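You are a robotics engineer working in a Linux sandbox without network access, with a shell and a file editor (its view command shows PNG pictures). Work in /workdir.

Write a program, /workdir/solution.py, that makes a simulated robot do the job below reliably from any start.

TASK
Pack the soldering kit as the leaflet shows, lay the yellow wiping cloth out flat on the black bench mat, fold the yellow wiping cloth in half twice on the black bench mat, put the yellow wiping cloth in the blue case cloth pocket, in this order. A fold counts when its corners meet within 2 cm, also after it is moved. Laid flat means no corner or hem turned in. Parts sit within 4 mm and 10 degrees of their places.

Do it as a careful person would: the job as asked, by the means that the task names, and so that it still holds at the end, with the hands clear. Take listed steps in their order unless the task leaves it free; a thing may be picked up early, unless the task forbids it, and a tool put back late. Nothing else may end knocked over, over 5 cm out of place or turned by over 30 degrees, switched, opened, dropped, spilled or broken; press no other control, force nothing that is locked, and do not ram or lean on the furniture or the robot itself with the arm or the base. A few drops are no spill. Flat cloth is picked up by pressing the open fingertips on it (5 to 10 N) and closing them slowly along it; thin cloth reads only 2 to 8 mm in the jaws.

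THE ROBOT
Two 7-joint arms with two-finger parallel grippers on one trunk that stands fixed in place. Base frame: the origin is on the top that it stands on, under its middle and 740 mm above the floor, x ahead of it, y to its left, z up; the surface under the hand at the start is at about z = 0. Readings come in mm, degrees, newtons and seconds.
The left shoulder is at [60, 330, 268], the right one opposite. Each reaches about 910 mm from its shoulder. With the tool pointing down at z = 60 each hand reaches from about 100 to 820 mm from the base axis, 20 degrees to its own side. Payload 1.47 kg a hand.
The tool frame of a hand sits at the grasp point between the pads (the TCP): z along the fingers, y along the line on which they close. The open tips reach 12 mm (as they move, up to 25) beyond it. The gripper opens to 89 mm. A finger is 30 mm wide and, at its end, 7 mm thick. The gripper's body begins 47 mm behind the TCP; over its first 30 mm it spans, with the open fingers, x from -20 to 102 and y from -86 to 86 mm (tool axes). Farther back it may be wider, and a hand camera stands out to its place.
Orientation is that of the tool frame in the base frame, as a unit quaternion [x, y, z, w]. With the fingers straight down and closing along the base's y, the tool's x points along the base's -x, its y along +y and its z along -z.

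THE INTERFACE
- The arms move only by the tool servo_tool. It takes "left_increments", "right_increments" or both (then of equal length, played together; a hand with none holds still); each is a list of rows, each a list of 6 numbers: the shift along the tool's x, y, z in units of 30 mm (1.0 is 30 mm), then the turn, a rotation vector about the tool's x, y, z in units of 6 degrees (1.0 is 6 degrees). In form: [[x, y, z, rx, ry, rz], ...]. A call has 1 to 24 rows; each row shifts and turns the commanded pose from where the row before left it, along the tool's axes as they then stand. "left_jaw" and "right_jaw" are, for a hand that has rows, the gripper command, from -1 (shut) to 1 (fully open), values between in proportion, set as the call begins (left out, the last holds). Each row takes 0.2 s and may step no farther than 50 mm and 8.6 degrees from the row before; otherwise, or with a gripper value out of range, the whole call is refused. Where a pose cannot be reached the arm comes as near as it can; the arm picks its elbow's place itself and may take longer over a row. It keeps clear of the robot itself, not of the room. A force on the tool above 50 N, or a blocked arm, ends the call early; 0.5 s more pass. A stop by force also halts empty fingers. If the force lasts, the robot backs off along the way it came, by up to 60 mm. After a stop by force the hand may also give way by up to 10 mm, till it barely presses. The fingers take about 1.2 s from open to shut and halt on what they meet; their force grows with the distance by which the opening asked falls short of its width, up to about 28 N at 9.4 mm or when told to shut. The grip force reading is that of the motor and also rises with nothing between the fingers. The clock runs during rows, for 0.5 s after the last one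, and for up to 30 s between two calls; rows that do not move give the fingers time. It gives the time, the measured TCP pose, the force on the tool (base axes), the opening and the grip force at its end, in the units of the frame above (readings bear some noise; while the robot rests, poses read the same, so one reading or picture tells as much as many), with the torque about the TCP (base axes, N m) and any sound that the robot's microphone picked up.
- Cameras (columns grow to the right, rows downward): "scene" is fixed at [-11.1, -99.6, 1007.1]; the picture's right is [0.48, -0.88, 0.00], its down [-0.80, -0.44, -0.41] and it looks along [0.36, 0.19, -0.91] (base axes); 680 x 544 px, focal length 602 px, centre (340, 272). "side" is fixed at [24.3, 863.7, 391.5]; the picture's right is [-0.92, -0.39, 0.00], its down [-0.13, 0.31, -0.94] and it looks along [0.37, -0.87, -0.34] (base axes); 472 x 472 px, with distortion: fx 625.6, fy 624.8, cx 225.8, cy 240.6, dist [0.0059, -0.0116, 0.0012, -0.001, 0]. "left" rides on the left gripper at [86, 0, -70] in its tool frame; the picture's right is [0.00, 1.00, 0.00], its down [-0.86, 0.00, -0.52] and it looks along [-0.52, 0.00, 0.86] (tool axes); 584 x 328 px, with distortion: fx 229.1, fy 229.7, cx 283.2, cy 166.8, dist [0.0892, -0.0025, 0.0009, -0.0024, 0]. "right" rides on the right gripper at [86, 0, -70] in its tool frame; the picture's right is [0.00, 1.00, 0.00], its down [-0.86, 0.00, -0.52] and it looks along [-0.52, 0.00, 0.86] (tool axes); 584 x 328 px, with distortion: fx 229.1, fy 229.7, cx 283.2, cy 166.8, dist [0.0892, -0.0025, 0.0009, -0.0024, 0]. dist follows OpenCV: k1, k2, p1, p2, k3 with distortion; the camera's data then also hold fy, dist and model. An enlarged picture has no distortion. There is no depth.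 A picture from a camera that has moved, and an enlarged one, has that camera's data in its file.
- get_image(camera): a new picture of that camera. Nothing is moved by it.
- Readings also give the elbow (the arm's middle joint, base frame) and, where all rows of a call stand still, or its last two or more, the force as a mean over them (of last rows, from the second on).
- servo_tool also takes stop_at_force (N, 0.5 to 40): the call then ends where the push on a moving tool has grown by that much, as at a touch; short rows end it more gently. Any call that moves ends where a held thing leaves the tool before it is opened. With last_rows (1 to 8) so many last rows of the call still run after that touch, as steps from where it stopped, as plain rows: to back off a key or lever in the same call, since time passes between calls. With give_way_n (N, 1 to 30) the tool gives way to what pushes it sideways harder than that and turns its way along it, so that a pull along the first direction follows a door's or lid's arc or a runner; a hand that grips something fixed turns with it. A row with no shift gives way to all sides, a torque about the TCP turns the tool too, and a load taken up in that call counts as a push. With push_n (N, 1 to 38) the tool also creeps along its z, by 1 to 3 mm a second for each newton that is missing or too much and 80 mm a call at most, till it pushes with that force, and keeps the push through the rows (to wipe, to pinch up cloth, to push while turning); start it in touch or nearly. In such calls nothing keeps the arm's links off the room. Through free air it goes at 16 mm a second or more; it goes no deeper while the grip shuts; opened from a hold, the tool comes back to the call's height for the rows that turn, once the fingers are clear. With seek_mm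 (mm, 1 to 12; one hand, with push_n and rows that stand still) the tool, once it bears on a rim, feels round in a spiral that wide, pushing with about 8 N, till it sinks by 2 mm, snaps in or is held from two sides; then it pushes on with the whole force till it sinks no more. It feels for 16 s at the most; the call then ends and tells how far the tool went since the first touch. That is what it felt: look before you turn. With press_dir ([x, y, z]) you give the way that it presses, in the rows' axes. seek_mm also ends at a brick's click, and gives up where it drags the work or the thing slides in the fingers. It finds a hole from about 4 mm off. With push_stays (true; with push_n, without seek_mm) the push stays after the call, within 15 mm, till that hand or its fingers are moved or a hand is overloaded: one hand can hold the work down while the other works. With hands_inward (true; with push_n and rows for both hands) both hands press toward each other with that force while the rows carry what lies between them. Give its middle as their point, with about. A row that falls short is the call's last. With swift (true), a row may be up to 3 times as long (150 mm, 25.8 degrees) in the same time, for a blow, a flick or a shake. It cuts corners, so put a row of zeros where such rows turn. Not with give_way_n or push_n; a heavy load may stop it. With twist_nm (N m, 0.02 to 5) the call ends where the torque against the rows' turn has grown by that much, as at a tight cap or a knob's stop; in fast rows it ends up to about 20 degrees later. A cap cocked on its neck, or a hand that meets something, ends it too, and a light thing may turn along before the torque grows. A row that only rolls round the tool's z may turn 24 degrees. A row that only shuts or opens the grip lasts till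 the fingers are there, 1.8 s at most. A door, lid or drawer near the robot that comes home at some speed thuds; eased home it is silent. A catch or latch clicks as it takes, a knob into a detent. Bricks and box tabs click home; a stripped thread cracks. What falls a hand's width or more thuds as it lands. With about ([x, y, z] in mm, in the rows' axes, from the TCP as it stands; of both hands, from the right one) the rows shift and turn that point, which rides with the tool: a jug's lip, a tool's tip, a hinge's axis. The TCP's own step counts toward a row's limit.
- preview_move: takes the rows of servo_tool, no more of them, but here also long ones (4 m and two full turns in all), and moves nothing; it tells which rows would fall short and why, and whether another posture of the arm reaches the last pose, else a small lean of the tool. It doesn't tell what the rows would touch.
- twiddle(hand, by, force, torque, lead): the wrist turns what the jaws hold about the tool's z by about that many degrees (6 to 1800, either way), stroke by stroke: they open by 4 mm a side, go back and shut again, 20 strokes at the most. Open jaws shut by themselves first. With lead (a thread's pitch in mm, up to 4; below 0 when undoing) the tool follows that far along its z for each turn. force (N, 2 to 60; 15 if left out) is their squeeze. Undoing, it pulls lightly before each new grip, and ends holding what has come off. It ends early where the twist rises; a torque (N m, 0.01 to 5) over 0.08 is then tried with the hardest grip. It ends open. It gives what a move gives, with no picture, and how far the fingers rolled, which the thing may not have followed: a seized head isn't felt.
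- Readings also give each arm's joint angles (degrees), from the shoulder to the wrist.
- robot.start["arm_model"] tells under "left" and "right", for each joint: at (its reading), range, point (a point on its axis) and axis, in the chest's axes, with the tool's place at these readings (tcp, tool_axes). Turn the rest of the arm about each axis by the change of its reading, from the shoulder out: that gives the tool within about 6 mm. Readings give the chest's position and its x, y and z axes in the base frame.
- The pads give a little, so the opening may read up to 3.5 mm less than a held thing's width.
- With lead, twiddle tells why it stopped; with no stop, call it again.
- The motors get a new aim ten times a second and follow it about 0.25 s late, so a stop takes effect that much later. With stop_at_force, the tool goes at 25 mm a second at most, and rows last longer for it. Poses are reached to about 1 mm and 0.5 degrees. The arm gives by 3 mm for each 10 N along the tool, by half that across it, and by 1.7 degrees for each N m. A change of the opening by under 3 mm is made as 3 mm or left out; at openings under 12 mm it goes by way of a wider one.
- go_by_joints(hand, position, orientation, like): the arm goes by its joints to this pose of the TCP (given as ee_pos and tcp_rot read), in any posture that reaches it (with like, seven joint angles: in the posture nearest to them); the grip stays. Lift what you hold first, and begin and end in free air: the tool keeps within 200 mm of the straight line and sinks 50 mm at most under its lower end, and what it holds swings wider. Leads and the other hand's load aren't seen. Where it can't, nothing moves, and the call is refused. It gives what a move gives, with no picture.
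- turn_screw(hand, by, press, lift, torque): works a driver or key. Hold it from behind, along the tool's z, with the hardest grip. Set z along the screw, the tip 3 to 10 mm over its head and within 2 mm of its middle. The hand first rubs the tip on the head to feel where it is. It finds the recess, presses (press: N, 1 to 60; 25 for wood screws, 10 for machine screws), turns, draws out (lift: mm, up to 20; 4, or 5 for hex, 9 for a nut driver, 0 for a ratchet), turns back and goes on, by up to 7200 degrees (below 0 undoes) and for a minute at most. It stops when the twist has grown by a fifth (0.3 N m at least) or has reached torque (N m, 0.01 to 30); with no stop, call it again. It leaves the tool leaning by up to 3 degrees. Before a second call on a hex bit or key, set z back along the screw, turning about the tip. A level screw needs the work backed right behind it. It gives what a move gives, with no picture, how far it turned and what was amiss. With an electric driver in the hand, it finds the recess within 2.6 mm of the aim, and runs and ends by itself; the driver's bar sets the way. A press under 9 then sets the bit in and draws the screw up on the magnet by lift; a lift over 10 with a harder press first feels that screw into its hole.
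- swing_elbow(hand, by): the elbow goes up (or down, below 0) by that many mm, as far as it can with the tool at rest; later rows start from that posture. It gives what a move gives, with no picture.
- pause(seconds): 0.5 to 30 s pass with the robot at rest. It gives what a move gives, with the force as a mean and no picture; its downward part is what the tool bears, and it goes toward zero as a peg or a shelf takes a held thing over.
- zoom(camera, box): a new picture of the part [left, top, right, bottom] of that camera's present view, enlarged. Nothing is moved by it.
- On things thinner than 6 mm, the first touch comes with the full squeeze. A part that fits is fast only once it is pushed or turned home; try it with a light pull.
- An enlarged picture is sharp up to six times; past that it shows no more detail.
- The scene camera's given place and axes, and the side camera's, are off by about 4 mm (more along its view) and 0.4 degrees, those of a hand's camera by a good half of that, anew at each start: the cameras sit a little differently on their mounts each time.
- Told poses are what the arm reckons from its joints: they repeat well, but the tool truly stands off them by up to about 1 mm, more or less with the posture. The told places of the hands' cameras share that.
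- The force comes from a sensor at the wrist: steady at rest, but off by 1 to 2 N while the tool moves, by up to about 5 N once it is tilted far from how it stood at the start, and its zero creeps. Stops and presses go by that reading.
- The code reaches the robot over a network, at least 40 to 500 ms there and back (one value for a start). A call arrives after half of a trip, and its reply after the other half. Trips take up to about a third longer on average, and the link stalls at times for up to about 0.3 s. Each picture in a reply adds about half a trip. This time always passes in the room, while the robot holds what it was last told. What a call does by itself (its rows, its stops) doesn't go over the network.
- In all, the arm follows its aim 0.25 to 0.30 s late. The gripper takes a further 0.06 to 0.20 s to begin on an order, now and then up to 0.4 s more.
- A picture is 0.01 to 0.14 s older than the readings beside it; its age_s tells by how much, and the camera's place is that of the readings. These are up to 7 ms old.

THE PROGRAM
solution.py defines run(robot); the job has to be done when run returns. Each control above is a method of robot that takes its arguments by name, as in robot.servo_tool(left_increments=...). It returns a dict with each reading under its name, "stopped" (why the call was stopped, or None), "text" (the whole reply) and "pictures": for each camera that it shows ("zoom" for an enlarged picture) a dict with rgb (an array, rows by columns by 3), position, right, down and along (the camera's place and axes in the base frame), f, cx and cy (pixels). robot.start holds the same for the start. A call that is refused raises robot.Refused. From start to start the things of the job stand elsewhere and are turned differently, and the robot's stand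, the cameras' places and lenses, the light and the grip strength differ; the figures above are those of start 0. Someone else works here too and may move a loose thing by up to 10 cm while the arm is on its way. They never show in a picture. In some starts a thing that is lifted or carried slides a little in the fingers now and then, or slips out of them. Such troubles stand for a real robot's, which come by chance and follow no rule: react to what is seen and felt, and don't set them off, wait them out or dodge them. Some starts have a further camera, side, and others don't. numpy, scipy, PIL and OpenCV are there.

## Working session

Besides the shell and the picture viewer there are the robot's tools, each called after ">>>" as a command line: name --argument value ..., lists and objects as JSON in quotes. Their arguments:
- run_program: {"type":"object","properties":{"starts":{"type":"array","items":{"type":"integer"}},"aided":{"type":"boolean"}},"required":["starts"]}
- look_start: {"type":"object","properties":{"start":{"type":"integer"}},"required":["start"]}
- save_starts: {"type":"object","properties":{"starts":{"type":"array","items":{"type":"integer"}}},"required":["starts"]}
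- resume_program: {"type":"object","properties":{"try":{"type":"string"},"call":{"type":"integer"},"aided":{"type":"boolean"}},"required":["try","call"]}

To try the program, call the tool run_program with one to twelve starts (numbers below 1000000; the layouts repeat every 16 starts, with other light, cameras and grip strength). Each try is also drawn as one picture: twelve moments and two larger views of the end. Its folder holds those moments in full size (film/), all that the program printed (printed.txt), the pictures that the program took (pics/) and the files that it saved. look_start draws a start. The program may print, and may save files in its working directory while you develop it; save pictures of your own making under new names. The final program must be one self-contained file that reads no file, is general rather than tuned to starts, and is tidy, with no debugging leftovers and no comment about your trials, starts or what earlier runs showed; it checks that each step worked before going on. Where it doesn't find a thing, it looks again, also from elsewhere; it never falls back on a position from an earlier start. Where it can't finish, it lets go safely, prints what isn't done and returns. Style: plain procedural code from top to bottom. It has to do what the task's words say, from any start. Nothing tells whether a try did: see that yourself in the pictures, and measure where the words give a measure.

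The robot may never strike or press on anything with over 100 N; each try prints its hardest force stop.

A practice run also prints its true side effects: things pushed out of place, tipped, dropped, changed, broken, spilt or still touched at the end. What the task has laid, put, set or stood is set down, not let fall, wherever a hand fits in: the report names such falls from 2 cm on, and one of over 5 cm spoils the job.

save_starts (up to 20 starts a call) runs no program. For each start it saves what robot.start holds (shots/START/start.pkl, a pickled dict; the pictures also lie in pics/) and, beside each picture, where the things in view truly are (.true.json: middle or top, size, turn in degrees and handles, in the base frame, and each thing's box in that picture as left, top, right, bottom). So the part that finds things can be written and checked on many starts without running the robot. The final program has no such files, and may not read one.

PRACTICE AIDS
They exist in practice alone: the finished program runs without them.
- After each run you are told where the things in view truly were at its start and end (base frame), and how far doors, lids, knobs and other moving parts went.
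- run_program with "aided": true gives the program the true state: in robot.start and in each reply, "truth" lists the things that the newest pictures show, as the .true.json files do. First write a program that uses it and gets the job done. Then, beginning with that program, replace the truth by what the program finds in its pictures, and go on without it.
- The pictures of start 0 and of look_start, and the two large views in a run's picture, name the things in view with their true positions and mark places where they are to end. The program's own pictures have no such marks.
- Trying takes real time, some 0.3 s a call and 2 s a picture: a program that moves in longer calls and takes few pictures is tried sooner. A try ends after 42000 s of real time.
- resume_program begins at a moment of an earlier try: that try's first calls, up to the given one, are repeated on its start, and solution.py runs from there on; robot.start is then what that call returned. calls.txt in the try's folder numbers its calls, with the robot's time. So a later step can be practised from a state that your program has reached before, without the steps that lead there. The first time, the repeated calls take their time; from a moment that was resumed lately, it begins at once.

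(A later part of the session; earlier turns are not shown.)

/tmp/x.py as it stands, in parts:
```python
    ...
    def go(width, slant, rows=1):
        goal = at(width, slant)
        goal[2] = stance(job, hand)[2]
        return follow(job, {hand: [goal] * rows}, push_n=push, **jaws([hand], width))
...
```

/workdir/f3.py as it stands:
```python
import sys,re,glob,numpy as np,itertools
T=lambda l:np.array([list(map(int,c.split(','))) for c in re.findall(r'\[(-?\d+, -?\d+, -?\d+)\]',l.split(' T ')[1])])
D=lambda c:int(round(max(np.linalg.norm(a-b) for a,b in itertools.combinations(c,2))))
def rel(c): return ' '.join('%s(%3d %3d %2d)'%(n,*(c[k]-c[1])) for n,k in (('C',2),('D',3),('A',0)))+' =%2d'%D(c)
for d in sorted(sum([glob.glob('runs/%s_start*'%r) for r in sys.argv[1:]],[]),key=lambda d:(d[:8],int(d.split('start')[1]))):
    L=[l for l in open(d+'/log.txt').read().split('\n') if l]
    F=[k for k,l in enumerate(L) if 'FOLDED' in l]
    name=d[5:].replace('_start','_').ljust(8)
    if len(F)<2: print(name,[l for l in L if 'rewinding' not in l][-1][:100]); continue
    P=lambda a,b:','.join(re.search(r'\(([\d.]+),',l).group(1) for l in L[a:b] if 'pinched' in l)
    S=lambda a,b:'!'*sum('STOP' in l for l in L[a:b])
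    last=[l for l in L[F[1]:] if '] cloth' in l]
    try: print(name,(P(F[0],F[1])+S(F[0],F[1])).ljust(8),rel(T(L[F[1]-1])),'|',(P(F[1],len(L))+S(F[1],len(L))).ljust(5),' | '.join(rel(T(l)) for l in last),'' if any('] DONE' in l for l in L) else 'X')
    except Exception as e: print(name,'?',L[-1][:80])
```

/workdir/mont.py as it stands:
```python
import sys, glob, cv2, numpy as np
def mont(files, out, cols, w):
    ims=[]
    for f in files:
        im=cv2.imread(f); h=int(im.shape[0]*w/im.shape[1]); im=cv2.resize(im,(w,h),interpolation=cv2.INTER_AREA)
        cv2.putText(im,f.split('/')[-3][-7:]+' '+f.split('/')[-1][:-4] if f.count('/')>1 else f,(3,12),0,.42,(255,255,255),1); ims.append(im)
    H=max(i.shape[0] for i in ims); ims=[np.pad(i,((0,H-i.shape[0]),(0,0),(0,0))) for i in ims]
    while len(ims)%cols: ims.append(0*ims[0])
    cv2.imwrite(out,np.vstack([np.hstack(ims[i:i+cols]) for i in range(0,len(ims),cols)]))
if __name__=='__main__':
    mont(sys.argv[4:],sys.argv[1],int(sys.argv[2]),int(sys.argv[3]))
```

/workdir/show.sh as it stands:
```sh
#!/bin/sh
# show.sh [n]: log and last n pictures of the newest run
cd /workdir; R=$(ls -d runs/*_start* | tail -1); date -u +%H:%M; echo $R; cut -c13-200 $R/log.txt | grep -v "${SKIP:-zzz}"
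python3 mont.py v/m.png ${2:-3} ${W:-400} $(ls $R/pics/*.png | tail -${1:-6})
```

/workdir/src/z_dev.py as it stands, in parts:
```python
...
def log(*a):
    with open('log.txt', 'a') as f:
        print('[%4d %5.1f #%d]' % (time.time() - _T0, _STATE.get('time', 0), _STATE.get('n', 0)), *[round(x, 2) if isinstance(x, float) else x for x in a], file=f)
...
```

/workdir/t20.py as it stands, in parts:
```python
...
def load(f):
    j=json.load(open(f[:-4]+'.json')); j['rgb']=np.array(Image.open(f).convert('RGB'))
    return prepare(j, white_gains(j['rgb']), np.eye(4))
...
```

View /workdir/v/m.png

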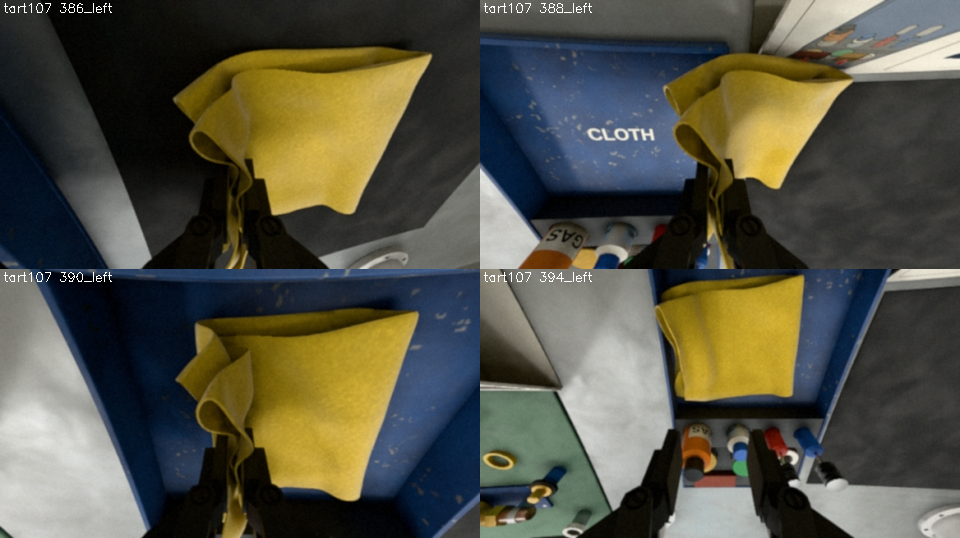

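```bash
cd /workdir
cat f1.py; python3 f1.py 035 038 040 041 042 2>&1 | cut -c1-150
```

```text
import sys,re,glob,pickle,numpy as np
T=lambda l:np.array([list(map(int,c.split(','))) for c in re.findall(r'\[(-?\d+, -?\d+, -?\d+)\]',l.split(' T ')[1])])
for d in sorted(sum([glob.glob('runs/%s_start*'%r) for r in sys.argv[1:]],[])):
    L=open(d+'/log.txt').read().split('\n')
    i=next((k for k,l in enumerate(L) if 'FOLDED' in l),None)
    if i is None: continue
    try:
        j=max(k for k in range(i) if 'pinched' in L[k]); k0=max(k for k in range(j) if '] cloth' in L[k])
        a,b=T(L[k0]),T(L[i-1]); v=np.array(eval(re.search(r'cloth (\[\[.*?\]\])',L[i-1]).group(1)))
    except Exception as e: print(d,'?'); continue
    n=int(re.search(r'#(\d+)',L[j]).group(1)); n0=int(re.search(r'#(\d+)',L[k0]).group(1))
    mat=pickle.load(open((d if '039' not in d else 'runs/035_start20')+'/job.pkl','rb'))['mat'][:2,3]
    S={int(l.split()[0][1:]):l for l in open(d+'/spy.txt')}
    m=next(k for k in range(n0,n) if 'push_n' in S[k] and 'jaw' in S[k].split('}')[0])
    g=lambda k,h,w:np.array(eval(re.search(h+'_'+w+r': ([^|]*)',S[k]).group(1)))
    o=''
    for h,c,e in (('left',0,3),('right',1,2)):
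        p=g(m,h,'ee_pos')[:2]-mat
        o+=' %s x%5.1f y%5.1f o0 %4.1f sh %4.1f/%2.0f f%4.1f %4.1f|'%(h[0],p[0]-a[c][0],abs(p[1]-(a[c][1]+a[e][1])/2),g(m-1,h,'opening'),g(m,h,'opening'),g(m,h,'grasp_force'),g(m-1,h,'force')[2],g(n,h,'opening'))
    print(d[5:].replace('_start','_').ljust(8),o,'AD',b[0]-b[3],'BC',b[1]-b[2],v[3][0]-v[0][0],v[2][0]-v[1][0],'STOP' if 'stopped' in S[m] else '')
035_0     l x137.4 y 17.3 o0 41.3 sh  2.9/ 4 f11.4  2.4| r x138.4 y 15.4 o0 41.9 sh  2.4/10 f10.8  2.4| AD [ -3  -2 -11] BC [-1  5 -1] 127 133 
035_14    l x140.4 y 20.8 o0 41.2 sh  2.4/28 f11.6  2.4| r x138.5 y 13.5 o0 41.2 sh  3.2/ 4 f11.7  2.4| AD [ 2  4 -2] BC [-3  2  0] 131 131 
035_15    l x138.3 y 22.1 o0 41.9 sh  2.4/12 f11.1  2.4| r x137.5 y 16.9 o0 41.9 sh  2.9/ 6 f11.0  2.4| AD [-2  2  0] BC [-4  0  0] 127 131 
035_17    l x136.2 y 19.6 o0 42.3 sh  2.9/11 f10.8  2.3| r x139.5 y 12.8 o0 41.2 sh  2.9/ 6 f 8.9  2.3| AD [-2  9 -1] BC [-1  5 -1] 133 135 
035_19    l x137.8 y 22.1 o0 38.5 sh  2.9/ 6 f 5.8  2.4| r x138.1 y 14.8 o0 41.1 sh  2.9/ 5 f 9.4  2.4| AD [-2  5  0] BC [-5  3  0] 129 133 
035_20    l x140.0 y 20.3 o0 41.5 sh  2.9/ 4 f 9.9  2.3| r x139.8 y 15.1 o0 41.5 sh  2.9/ 4 f10.8  2.3| AD [ 1 -1 -1] BC [-3  1  0] 117 131 
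035_27    l x136.7 y 22.3 o0 41.9 sh  3.2/ 5 f 9.6  2.3| r x137.2 y 16.2 o0 41.9 sh  2.3/13 f12.7  2.3| AD [ 1  4 -2] BC [-3  2  0] 131 131 
035_38    l x138.8 y 20.6 o0 41.2 sh  2.9/ 6 f10.8  2.5| r x137.0 y 14.4 o0 41.2 sh  2.5/12 f 9.4  2.5| AD [ 0  3 -2] BC [-4  1  0] 127 131 
035_39    l x139.6 y 23.2 o0 41.9 sh  2.5/ 9 f10.9  2.5| r x136.1 y 14.4 o0 41.5 sh  2.8/ 5 f11.2  2.5| AD [  2  -7 -16] BC [ 0  6 -2] 121 131 
035_40    l x139.7 y 18.4 o0 40.7 sh  2.8/ 6 f10.9  2.3| r x138.2 y 15.8 o0 41.2 sh  2.8/ 6 f10.4  2.3| AD [  1  -4 -15] BC [-2  6  0] 121 129 
035_5     l x138.1 y 22.5 o0 41.0 sh  2.9/ 8 f 9.6  2.5| r x140.6 y 15.2 o0 41.8 sh  2.5/12 f10.7  2.5| AD [ -3  -4 -17] BC [-5  3  0] 133 131 
038_100   l x136.7 y 19.2 o0 41.5 sh  2.4/28 f12.8  2.4| r x139.2 y 15.6 o0 33.1 sh  2.9/ 6 f15.3  2.4| AD [-4  9  1] BC [-4 10  2] 135 135 
038_102   l x136.4 y 19.4 o0 42.4 sh  4.4/ 4 f11.6  2.8| r x141.0 y 14.5 o0 41.6 sh  2.8/ 4 f 9.3  2.4| AD [-5 11  1] BC [-6 11  2] 137 133 
038_107   l x134.4 y 23.5 o0 41.2 sh  3.1/ 4 f 9.5  2.3| r x138.8 y 13.3 o0 41.6 sh  2.7/ 3 f12.1  2.3| AD [-4  7  2] BC [-4  8  2] 133 135 
038_115   l x135.9 y 20.2 o0 41.6 sh  2.5/12 f10.4  2.5| r x144.2 y 15.4 o0 41.6 sh  2.9/ 7 f10.5  2.5| AD [-2  7  1] BC [-5  8  2] 137 137 
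038_119   l x129.4 y 21.1 o0 41.5 sh  2.7/ 4 f13.0  2.4| r x137.9 y 13.9 o0 41.5 sh  2.4/28 f10.8  2.4| AD [ 21  23 -10] BC [-5 19  0] 123 135 STOP
038_121   l x129.0 y 17.2 o0 41.5 sh  2.9/ 7 f11.7  2.4| r x138.8 y 14.8 o0 41.5 sh  2.9/ 6 f11.2  2.4| AD [ 20  22 -10] BC [-6 20  0] 121 133 
038_66    l x135.7 y 18.0 o0 41.6 sh  2.8/ 3 f12.3  2.4| r x134.5 y 14.1 o0 42.0 sh  2.4/22 f 9.6  2.4| AD [-9  8  2] BC [-5  8  2] 129 133 
038_69    l x138.4 y 22.2 o0 33.6 sh  4.8/ 4 f11.0  2.9| r x139.2 y 14.0 o0 42.5 sh  2.9/ 6 f10.7  2.9| AD [-30  11  -2] BC [-4  6  1] 137 135 
038_77    l x137.4 y 23.3 o0 42.1 sh  2.7/ 4 f11.0  2.3| r x137.2 y 15.5 o0 41.0 sh  2.3/28 f 9.3  2.3| AD [-14   5   3] BC [-24   6 -11] 135 137 
038_81    l x135.5 y 22.5 o0 41.6 sh  2.9/ 7 f10.0  2.4| r x139.1 y 13.9 o0 42.0 sh  2.9/ 4 f10.4  2.4| AD [-3  9  2] BC [-7  8  1] 135 133 
038_95    l x134.7 y 23.7 o0 41.9 sh  2.9/ 5 f12.0  2.3| r x139.6 y 14.7 o0 41.6 sh  3.2/ 4 f 8.5  2.3| AD [-3  8  2] BC [-7  8  2] 135 133 
040_149   l x135.3 y 16.3 o0 33.5 sh  2.8/ 7 f 9.8  2.4| r x136.4 y 16.1 o0 42.0 sh  3.2/10 f10.5  2.4| AD [-3 -3  0] BC [-14  -1   0] 127 133 
040_175   l x137.4 y 17.5 o0 41.9 sh  2.6/ 5 f12.5  2.3| r x138.4 y 14.0 o0 41.6 sh  2.3/28 f12.2  2.3| AD [ 0  5 -2] BC [ 1  9 -1] 131 133 
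040_183   l x135.1 y 11.4 o0 46.0 sh  2.8/ 4 f12.7  2.4| r x136.9 y 18.3 o0 46.8 sh  2.8/ 5 f14.5  2.8| AD [-2 17 -2] BC [14 18  0] 127 127 
040_49    l x127.6 y 12.1 o0 45.2 sh  2.5/28 f12.7  2.5| r x126.1 y 19.3 o0 46.0 sh  9.7/26 f11.0  9.7| AD [-2 15 -2] BC [15 15  0] 125 139 
040_68    l x139.8 y 16.4 o0 41.7 sh  2.7/ 4 f10.2  2.4| r x136.7 y 14.6 o0 41.7 sh  2.7/ 5 f10.3  2.4| AD [ 0  7 -3] BC [ 0  8 -1] 129 133 
040_8     l x135.0 y 14.1 o0 41.6 sh  2.5/28 f10.3  2.5| r x137.7 y 16.1 o0 41.2 sh  2.9/ 5 f10.3  2.5| AD [ 0  9 -2] BC [-1 11  0] 127 135 
040_90    l x138.5 y 17.2 o0 42.5 sh  2.5/12 f12.1  2.5| r x138.4 y 15.3 o0 41.8 sh  2.9/ 6 f 8.8  2.5| AD [ 3  8 -2] BC [-1  6 -1] 129 131 
040_99    l x138.7 y 13.7 o0 40.9 sh  2.8/ 5 f11.1  2.5| r x136.4 y 15.8 o0 41.7 sh  2.8/ 8 f10.4  2.5| AD [-1 10 -2] BC [-2 10 -1] 131 135 
041_1     l x137.4 y 15.8 o0 41.6 sh  2.5/13 f11.7  2.5| r x133.8 y  5.3 o0 41.6 sh  2.9/ 7 f11.3  2.5| AD [ 2 -1 -1] BC [-31   2   0] 131 149 
041_105   l x140.1 y 19.0 o0 41.6 sh  2.3/28 f10.7  2.3| r x134.8 y  4.2 o0 46.4 sh  2.3/12 f12.1  2.7| AD [ 1 10 -2] BC [-4 11  0] 132 137 
041_122   l x142.3 y 17.5 o0 42.2 sh  2.7/ 4 f11.2  2.3| r x139.5 y  8.1 o0 41.0 sh  2.7/ 7 f11.3  2.3| AD [-2 12 -4] BC [-2 14  0] 131 135 
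041_139   l x140.5 y 16.8 o0 33.7 sh  2.7/ 6 f 8.3  2.4| r x140.6 y  6.8 o0 42.2 sh  2.7/ 5 f 9.9  2.4| AD [ 0 11 -4] BC [ 0 14  0] 130 133 
041_156   l x138.8 y 16.8 o0 40.8 sh  2.7/ 4 f 6.5  2.4| r x138.4 y  9.5 o0 41.7 sh  3.3/ 4 f11.4  2.4| AD [-1  9 -3] BC [-2 12  0] 132 135 
041_174   l x136.1 y 21.4 o0 42.0 sh  2.8/ 8 f10.8  2.4| r x133.4 y  7.5 o0 41.3 sh  3.1/ 3 f10.4  2.4| AD [ 1  9 -2] BC [-3 10  0] 130 134 
041_191   l x139.2 y 19.6 o0 42.0 sh  2.4/28 f 9.9  2.4| r x138.3 y  7.5 o0 42.5 sh  2.9/ 4 f14.6  2.4| AD [-1  9 -5] BC [-2 10 -1] 131 137 
041_22    l x143.0 y 17.4 o0 41.6 sh  2.6/ 5 f 6.3  2.3| r x142.7 y  6.3 o0 41.9 sh  2.6/ 5 f12.0  2.3| AD [-1 10 -7] BC [-1 14  0] 130 132 
041_35    l x140.2 y 14.0 o0 41.3 sh  2.4/13 f 5.3  2.4| r x136.8 y  8.8 o0 35.3 sh  2.4/26 f10.5  2.4| AD [ 3  0 -2] BC [-32   1   0] 131 149 
041_52    l x137.0 y 22.5 o0 45.2 sh  2.4/28 f10.3  2.4| r x133.2 y 11.0 o0 45.2 sh  4.1/ 9 f 7.2  3.6| AD [29 11 -2] BC [12 13  0] 132 127 
041_69    l x138.7 y 18.3 o0 41.3 sh  2.4/20 f10.0  2.4| r x136.3 y  6.5 o0 33.6 sh  2.9/ 6 f11.7  2.4| AD [ 3 11 -3] BC [ 1 13  0] 123 134 
041_87    l x138.3 y 15.5 o0 42.1 sh  2.7/ 5 f 9.3  2.4| r x137.9 y  8.7 o0 41.3 sh  3.5/ 8 f 9.0  2.4| AD [-1  3 -1] BC [-13   5   0] 130 137 
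042_103   l x126.3 y 27.3 o0 41.3 sh  2.4/ 6 f 9.7  2.4| r x136.8 y 14.8 o0 41.6 sh  2.8/ 8 f11.2  2.4| AD [ 1 10 -5] BC [-2 10  0] 131 135 
042_121   l x134.4 y 23.5 o0 41.2 sh  2.9/ 6 f12.3  2.4| r x139.1 y 14.2 o0 42.0 sh  2.4/12 f11.5  2.4| AD [ 0  8 -5] BC [-1  4 -1] 135 135 
042_140   l x127.6 y 29.0 o0 41.6 sh  2.4/28 f 8.5  2.4| r x137.3 y 15.8 o0 41.6 sh  2.8/ 7 f11.3  2.4| AD [-4 13 -8] BC [-1 11 -1] 129 133 
042_159   l x133.8 y 17.1 o0 41.2 sh  2.9/ 7 f 8.8  2.3| r x136.0 y 15.2 o0 41.9 sh  2.3/12 f11.2  2.3| AD [ 0  9 -6] BC [-2  8  0] 134 137 
042_173   l x136.6 y 27.9 o0 42.8 sh  2.3/ 9 f10.1  2.3| r x135.9 y 17.1 o0 41.6 sh  2.7/ 3 f12.2  2.3| AD [-1  8  1] BC [-1  8 -1] 130 134 
042_176   l x114.5 y 31.7 o0 41.6 sh  3.3/ 3 f11.1  2.4| r x134.3 y 10.8 o0 42.9 sh  2.9/ 7 f10.8  2.4| AD [-20   1  -6] BC [-33   2   0] 119 147 
042_19    l x139.9 y 24.7 o0 41.6 sh  2.4/10 f11.9  2.4| r x137.2 y 17.4 o0 41.1 sh  3.3/ 4 f 9.4  2.4| AD [ 1  9 -7] BC [-2 11  0] 131 133 
042_56    l x132.8 y 27.7 o0 42.0 sh  2.3/12 f10.1  2.3| r x138.7 y 16.9 o0 42.0 sh  2.9/11 f10.0  2.3| AD [ 2 12 -4] BC [-1 11  0] 133 133 
042_70    l x135.0 y 15.2 o0 41.5 sh  2.5/12 f11.2  2.5| r x139.8 y 15.3 o0 41.2 sh  2.5/12 f 9.1  2.5| AD [-2  7 -4] BC [-1  8 -1] 131 136 
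042_91    l x138.6 y 26.8 o0 41.2 sh  2.8/ 6 f 9.8  2.4| r x134.3 y 14.6 o0 41.6 sh  2.8/ 8 f 9.7  2.4| AD [ 0  7 -3] BC [-1  8 -1] 134 132 
```

```bash
cd /workdir && cat > f4.py <<'E'
import sys,re,glob,pickle,numpy as np
T=lambda l:np.array([list(map(int,c.split(','))) for c in re.findall(r'\[(-?\d+, -?\d+, -?\d+)\]',l.split(' T ')[1])])
rows=[]
for d in sorted(sum([glob.glob('runs/%s_start*'%r) for r in sys.argv[1:]],[])):
    L=open(d+'/log.txt').read().split('\n')
    i=next((k for k,l in enumerate(L) if 'FOLDED' in l),None)
    if i is None: continue
    try:
        j=max(k for k in range(i) if 'pinched' in L[k]); k0=max(k for k in range(j) if '] cloth' in L[k])
        a,b=T(L[k0]),T(L[i-1])
    except Exception as e: continue
    n=int(re.search(r'#(\d+)',L[j]).group(1)); n0=int(re.search(r'#(\d+)',L[k0]).group(1))
    mat=pickle.load(open(d+'/job.pkl','rb'))['mat'][:2,3]
    S={int(l.split()[0][1:]):l for l in open(d+'/spy.txt')}
    ms=[k for k in range(n0,n) if 'push_n' in S[k] and 'jaw' in S[k].split('}')[0]]
    g=lambda k,h,w:np.array(eval(re.search(h+'_'+w+r': ([^|]*)',S[k]).group(1)))
    for h,c,e in (('left',0,3),('right',1,2)):
        mm=[k for k in ms if h+'_jaw' in S[k]]; m=mm[-1]
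        p=g(m-1,h,'ee_pos')[:2]-mat
        t=g(m-1,h,'ft_torque')-g(m-2,h,'ft_torque'); f=g(m-1,h,'force')-g(m-2,h,'force')
        f2=g(m,h,'force')-g(m-2,h,'force')
        rows.append((abs(b[c][0]-b[e][0]),'%-8s %s n%d x%5.1f y%4.0f o%4.0f F%4.0f armx%4.0f army%4.0f | shut F%s o%4.1f  mis %3d'%(d[5:].replace('_start','_'),h[0],len(mm),p[0]-a[c][0],abs(p[1]-(a[c][1]+a[e][1])/2),g(m-1,h,'opening'),f[2],-1000*(t[1]+.022*f[0])/f[2],1000*(t[0]-.022*f[1])/f[2]*(1 if h=='left' else -1),f2.round().astype(int),g(n,h,'opening'),b[c][0]-b[e][0])))
rows.sort(key=lambda r:-r[0])
for r in rows[:17]+rows[17::5]: print(r[1])
E
python3 f4.py 035 038 040 041 042
```

```text
042_176  r n1 x135.1 y  12 o  43 F  11 armx -11 army   1 | shut F[-8 -5 26] o 2.4  mis -33
041_35   r n1 x137.5 y   9 o  35 F  11 armx  -4 army   4 | shut F[-1 -1  6] o 2.4  mis -32
041_1    r n1 x133.9 y   4 o  42 F  11 armx -12 army   1 | shut F[-2 -2 11] o 2.5  mis -31
038_69   l n1 x139.7 y  22 o  34 F  11 armx  -6 army   1 | shut F[-3 -1  6] o 2.9  mis -30
041_52   l n1 x136.1 y  21 o  45 F  10 armx -10 army   5 | shut F[-1  1 11] o 2.4  mis  29
038_77   r n1 x135.5 y  14 o  41 F   9 armx -14 army   5 | shut F[ 2 -2  7] o 2.3  mis -24
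038_119  l n1 x130.0 y  21 o  42 F  14 armx -10 army   3 | shut F[-7  2 16] o 2.4  mis  21
038_121  l n1 x129.0 y  17 o  42 F  12 armx -12 army   5 | shut F[-1  0  6] o 2.4  mis  20
042_176  l n1 x114.1 y  31 o  42 F  11 armx -14 army   4 | shut F[0 1 7] o 2.4  mis -20
040_49   r n1 x126.0 y  19 o  46 F  11 armx -15 army   5 | shut F[-4  1  8] o 9.7  mis  15
038_77   l n1 x136.3 y  22 o  42 F  10 armx -10 army   6 | shut F[ 0 -1  6] o 2.3  mis -14
040_149  r n1 x134.9 y  16 o  42 F  11 armx -14 army  10 | shut F[0 1 8] o 2.4  mis -14
040_183  r n1 x137.2 y  18 o  47 F  14 armx -15 army   8 | shut F[-1  2  5] o 2.8  mis  14
041_87   r n1 x135.4 y   7 o  41 F   9 armx -18 army   4 | shut F[ 2 -2  6] o 2.4  mis -13
041_52   r n1 x133.2 y  10 o  45 F   6 armx -16 army  -4 | shut F[0 1 4] o 3.6  mis  12
038_66   l n1 x135.2 y  18 o  42 F  12 armx -11 army   4 | shut F[0 0 4] o 2.4  mis  -9
038_81   r n1 x139.6 y  14 o  42 F  10 armx  -6 army   2 | shut F[0 0 2] o 2.4  mis  -7
038_95   r n1 x137.8 y  14 o  42 F   9 armx  -2 army   3 | shut F[0 1 7] o 2.3  mis  -7
038_102  l n1 x134.5 y  18 o  42 F  11 armx  -4 army   6 | shut F[1 0 6] o 2.8  mis  -5
035_38   r n1 x135.4 y  13 o  41 F   9 armx -11 army   3 | shut F[ 1 -1  6] o 2.5  mis  -4
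038_69   r n1 x139.9 y  15 o  42 F  11 armx -15 army   5 | shut F[1 0 2] o 2.9  mis  -4
035_20   r n1 x140.1 y  14 o  42 F  10 armx  -6 army   0 | shut F[-2 -1 12] o 2.3  mis  -3
040_149  l n1 x135.9 y  16 o  34 F  10 armx   0 army  17 | shut F[0 0 7] o 2.4  mis  -3
035_14   l n1 x139.2 y  20 o  41 F  11 armx -13 army   9 | shut F[ 0 -1  6] o 2.4  mis   2
035_40   r n1 x137.5 y  15 o  41 F  10 armx -17 army   6 | shut F[ 0 -2  7] o 2.3  mis  -2
041_1    l n1 x135.8 y  14 o  42 F  12 armx  -9 army   6 | shut F[0 0 6] o 2.5  mis   2
042_103  r n1 x137.7 y  15 o  42 F  12 armx  -2 army   4 | shut F[-1 -1  3] o 2.4  mis  -2
035_0    r n1 x138.5 y  16 o  42 F  11 armx  -4 army  10 | shut F[0 0 7] o 2.4  mis  -1
040_175  r n1 x138.5 y  14 o  42 F  13 armx -14 army   2 | shut F[1 2 4] o 2.3  mis   1
041_156  l n1 x140.9 y  16 o  41 F   7 armx   7 army  16 | shut F[-2  0  6] o 2.4  mis  -1
041_69   r n1 x138.0 y   7 o  34 F  12 armx  -7 army  -1 | shut F[0 0 1] o 2.4  mis   1
042_173  l n1 x137.2 y  28 o  43 F  11 armx  -5 army  10 | shut F[ 0 -1  2] o 2.3  mis  -1
042_91   r n1 x134.2 y  15 o  42 F   9 armx -10 army   4 | shut F[0 0 6] o 2.4  mis  -1
040_68   r n1 x135.0 y  13 o  42 F  10 armx -19 army   6 | shut F[-2  0 13] o 2.4  mis   0
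042_159  l n1 x133.4 y  16 o  41 F   8 armx   3 army   5 | shut F[-2  0  8] o 2.3  mis   0
```

```bash
cd /workdir && python3 f3.py 037 040 041 042 | cut -c1-75 | grep -v 'NOT DONE\|?' | awk '{printf "%s %s | ", $1, $2} END{print ""}'; for d in runs/040_start*; do echo -n "$(basename $d) "; grep -o "'step2': [A-Za-z0-9]*" $d/log.txt | head -1; done | tr '\n' ' '; sed -n '/^def pinch_hems/,/^def pinch_face/p' bak/src_040/g_cloth.py; sed -n '/^def hang_and_double/,/^def fold(/p' bak/src_038/g_cloth.py | head -22; grep -h -o "V {.*" runs/038_start107/log.txt
```

```text
037_10 3.2 | 037_12 10.0 | 037_16 3.2 | 037_21 3.1 | 037_33 5.2 | 037_43 5.5 | 037_46 3.2 | 040_8 4.8 | 040_49 4.4 | 040_68 8.3,9.5,5.3! | 040_90 3.2 | 040_99 3.6 | 040_149 9.2,4.0 | 040_175 3.3 | 040_183 3.2 | 041_1 5.5 | 041_22 9.9,3.6 | 041_35 3.5 | 041_52 8.0,3.2 | 041_69 3.1 | 041_87 4.1 | 041_105 4.8 | 041_122 4.9 | 041_139 5.1 | 041_156 8.1,8.7,3.6 | 041_174 4.9 | 041_191 9.1,4.1 | 042_19 4.0 | 042_56 2.9 | 042_70 1.9,2.8 | 042_91 3.2 | 042_103 4.9 | 042_121 3.1 | 042_140 2.1,3.1 | 042_159 8.5,10.1,9.5,10.1 | 042_173 2.3,3.6 | 042_176 3.3 | 
040_start125 'step2': 10 040_start139 'step2': 99 040_start149 'step2': 10 040_start175 'step2': 99 040_start183 'step2': 10 040_start22 'step2': 10 040_start41 'step2': 99 040_start49 'step2': 10 040_start68 'step2': 99 040_start8 'step2': 99 040_start90 'step2': 10 040_start99 'step2': 99 def pinch_hems(job, hems, yaws, layers, widths):
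    """With one finger on the cloth and one beside it, each hand gathers a hem. Returns whether all hold it.

    The fingers close through these widths and then shut; the hand leans more and more, so that both keep down.
    """
    def stances(width):
        slant = math.degrees(math.atan((LAYER * layers - .4) / ((width or widths[-1]) + 7))) + (not width) * V['last%d' % layers]
        inside = widths[0] - 3.5 - .7 * layers - max(width, 6) / 2
        return {hand: tips_at(job, hand, place + inside * inward, 4 + 2 * layers, yaw_along(inward, yaws[hand]), width, -slant * inward)
                for hand, (place, inward) in hems.items()}
    if not come_over(job, stances(widths[0]), widths[0]):
        return False
    hold_still(job, hems, 3, push_n=8)
    depths = {hand: (stance(job, hand) - goal) * UP for hand, goal in stances(widths[0]).items()}
    log('  pressed', [each[2] for each in depths.values()])
    for before, width in zip(widths, (*widths[1:], 0)):
        goals = {hand: goal + depths[hand] for hand, goal in stances(width).items()}
        if len(widths) == 1:
            goals = {hand: np.r_[goal[:2], stance(job, hand)[2], goal[3:]] for hand, goal in goals.items()}
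        paths = {hand: np.linspace(stance(job, hand), goal, min(4, 2 + (before - width) // 16))[1:] for hand, goal in goals.items()}
        if follow(job, paths, push_n=8, **jaws(hems, width)):
            log('  STOP in pinch', width, {hand: (stance(job, hand) - goals[hand], opening(job, hand)) for hand in hems})
    return lift_pinch(job, hems)


def pinch_face(job, places, yaws, width):
def hang_and_double(job, rim, width):
    """Lifts the cloth by its midline till both halves hang, and lays it down from its hems on."""
    corners, places = corners_of(rim), {}
    for hand, corner in (('left', NEAR_LEFT), ('right', NEAR_RIGHT)):
        x = corners[corner, 0] + CLOTH_DEPTH / 2 - 2 - SIDE[hand] * 2.6 * V['phi']
        places[hand] = np.array([x, SIDE[hand] * ((SIDE[hand] * rim[np.abs(rim[:, 0] - x) < 12, 1]).max() - 19)])
    across = places['left'] - places['right']
    at = functools.partial(pair_at, job, np.linalg.norm(across) / 2 - 1)
    hang, x, y = (CLOTH_DEPTH - width) / 2, -50, -10
    if (pinch_face(job, places, {hand: yaw_along(across, 0) + INWARD[hand] for hand in HANDS}, width)
            and sweep(job, [(8, at((places['left'][0] + places['right'][0]) / 2, 0, hang + 25)),
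                            (4, at(x, y, hang + 25)), (2, at(x, y, hang + 20))])
            and sweep(job, [(2, at(x + 13, y, hang - 3)), (8, at(x + hang - 18, y, 35)), (4, at(x + hang + 22, y, 12))])):
        release(job, at(x + hang + 37, y, 11, width + 3), width + 3)
    else:
        let_cloth_go(job, HANDS)


def lies_behind(job, hand, place):
    """Whether the hand's camera still shows cloth at a place."""
    view = take(job, hand)
    patch = off_mat(job, place + lattice(range(-9, 10, 3), range(-4, 5, 2)), MAT_TOP + LAYER)
V {'roll': 3, 'short': 47, 'arc': 90, 'wipe': 30, 'wipez': 16, 'W2': 54, 'W3': 44, 'phi': 1}
```

```bash
cd /workdir && sed -n '/^def postures/,/^def [a-z_]*(.*$/p;/^def resting/,/^$/p;/^def levelled/,/^$/p' src/c_find.py src/b_vision.py src/e_look.py | head -40; cat ed.py
```

```text
def postures(name, tipped):
    """The rotations in which a part rests: its usual one, or those after it has tipped over."""
    if is_brush(name):
        return [] if tipped else [turn('y', 90)]
    return [turn('y', 90)] if tipped else [np.eye(3)]


def resting(name, rotation):
def resting(name, rotation):
    """The pose of a part that rests in this rotation with its middle over the origin."""
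    points = hull_of(name) @ rotation.T
    return frame((*-points.mean(0)[:2], -points[:, 2].min()), rotation)

def levelled(name, pose):
    """A lying part's pose, spun about its own axis till its x points up."""
    if not is_lying(pose):
        return pose
    across = unit(np.cross(pose[:3, 2], [0, 0, 1]))
    return frame(pose[:3, 3], np.column_stack([np.cross(across, pose[:3, 2]), across, pose[:3, 2]]))

def resting_places(job, name):
    """Where a loose part may be: on or near the mat, after a fall also on the case, but not in another part."""
    places = lattice(*[np.arange(c, c + s, 3.0) for c, s in zip(BENCH_CORNER, BENCH_SIZE)], [MAT_TOP])
    x, y, _ = apply(np.linalg.inv(job['mat']), places).T
    possible = (x > -MAT_HALF[0] - 120) & (x < MAT_HALF[0] + 30) & (np.abs(y) < MAT_HALF[1] + 120)
    local = apply(np.linalg.inv(job['case']), places)
    on_case = (np.abs(local[:, :2]) < CASE_HALF).all(1)
    places[on_case, 2] = case_height(local[on_case]) - 2
    places = places[np.where(on_case, name in job['dropped'], possible)]
    for each, pose in job['parts'].items():
        if each != name:
            for point in apply(pose, lattice([0], [0], np.linspace(10, PARTS[each]['size'][2] - 10, 8))):
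                places = places[np.linalg.norm(places[:, :2] - point[:2], axis=1) > 15]
    return places

def sub(f,a,b,n=1):
    f='/workdir/src/'+f; s=open(f).read(); assert a in s,(f,a); open(f,'w').write(s.replace(a,b) if n==0 else s.replace(a,b,n))
def between(f,a,b,new):
    f='/workdir/src/'+f; s=open(f).read(); i=s.index(a); j=s.index(b,i) if b else len(s); open(f,'w').write(s[:i]+new+s[j:])
```

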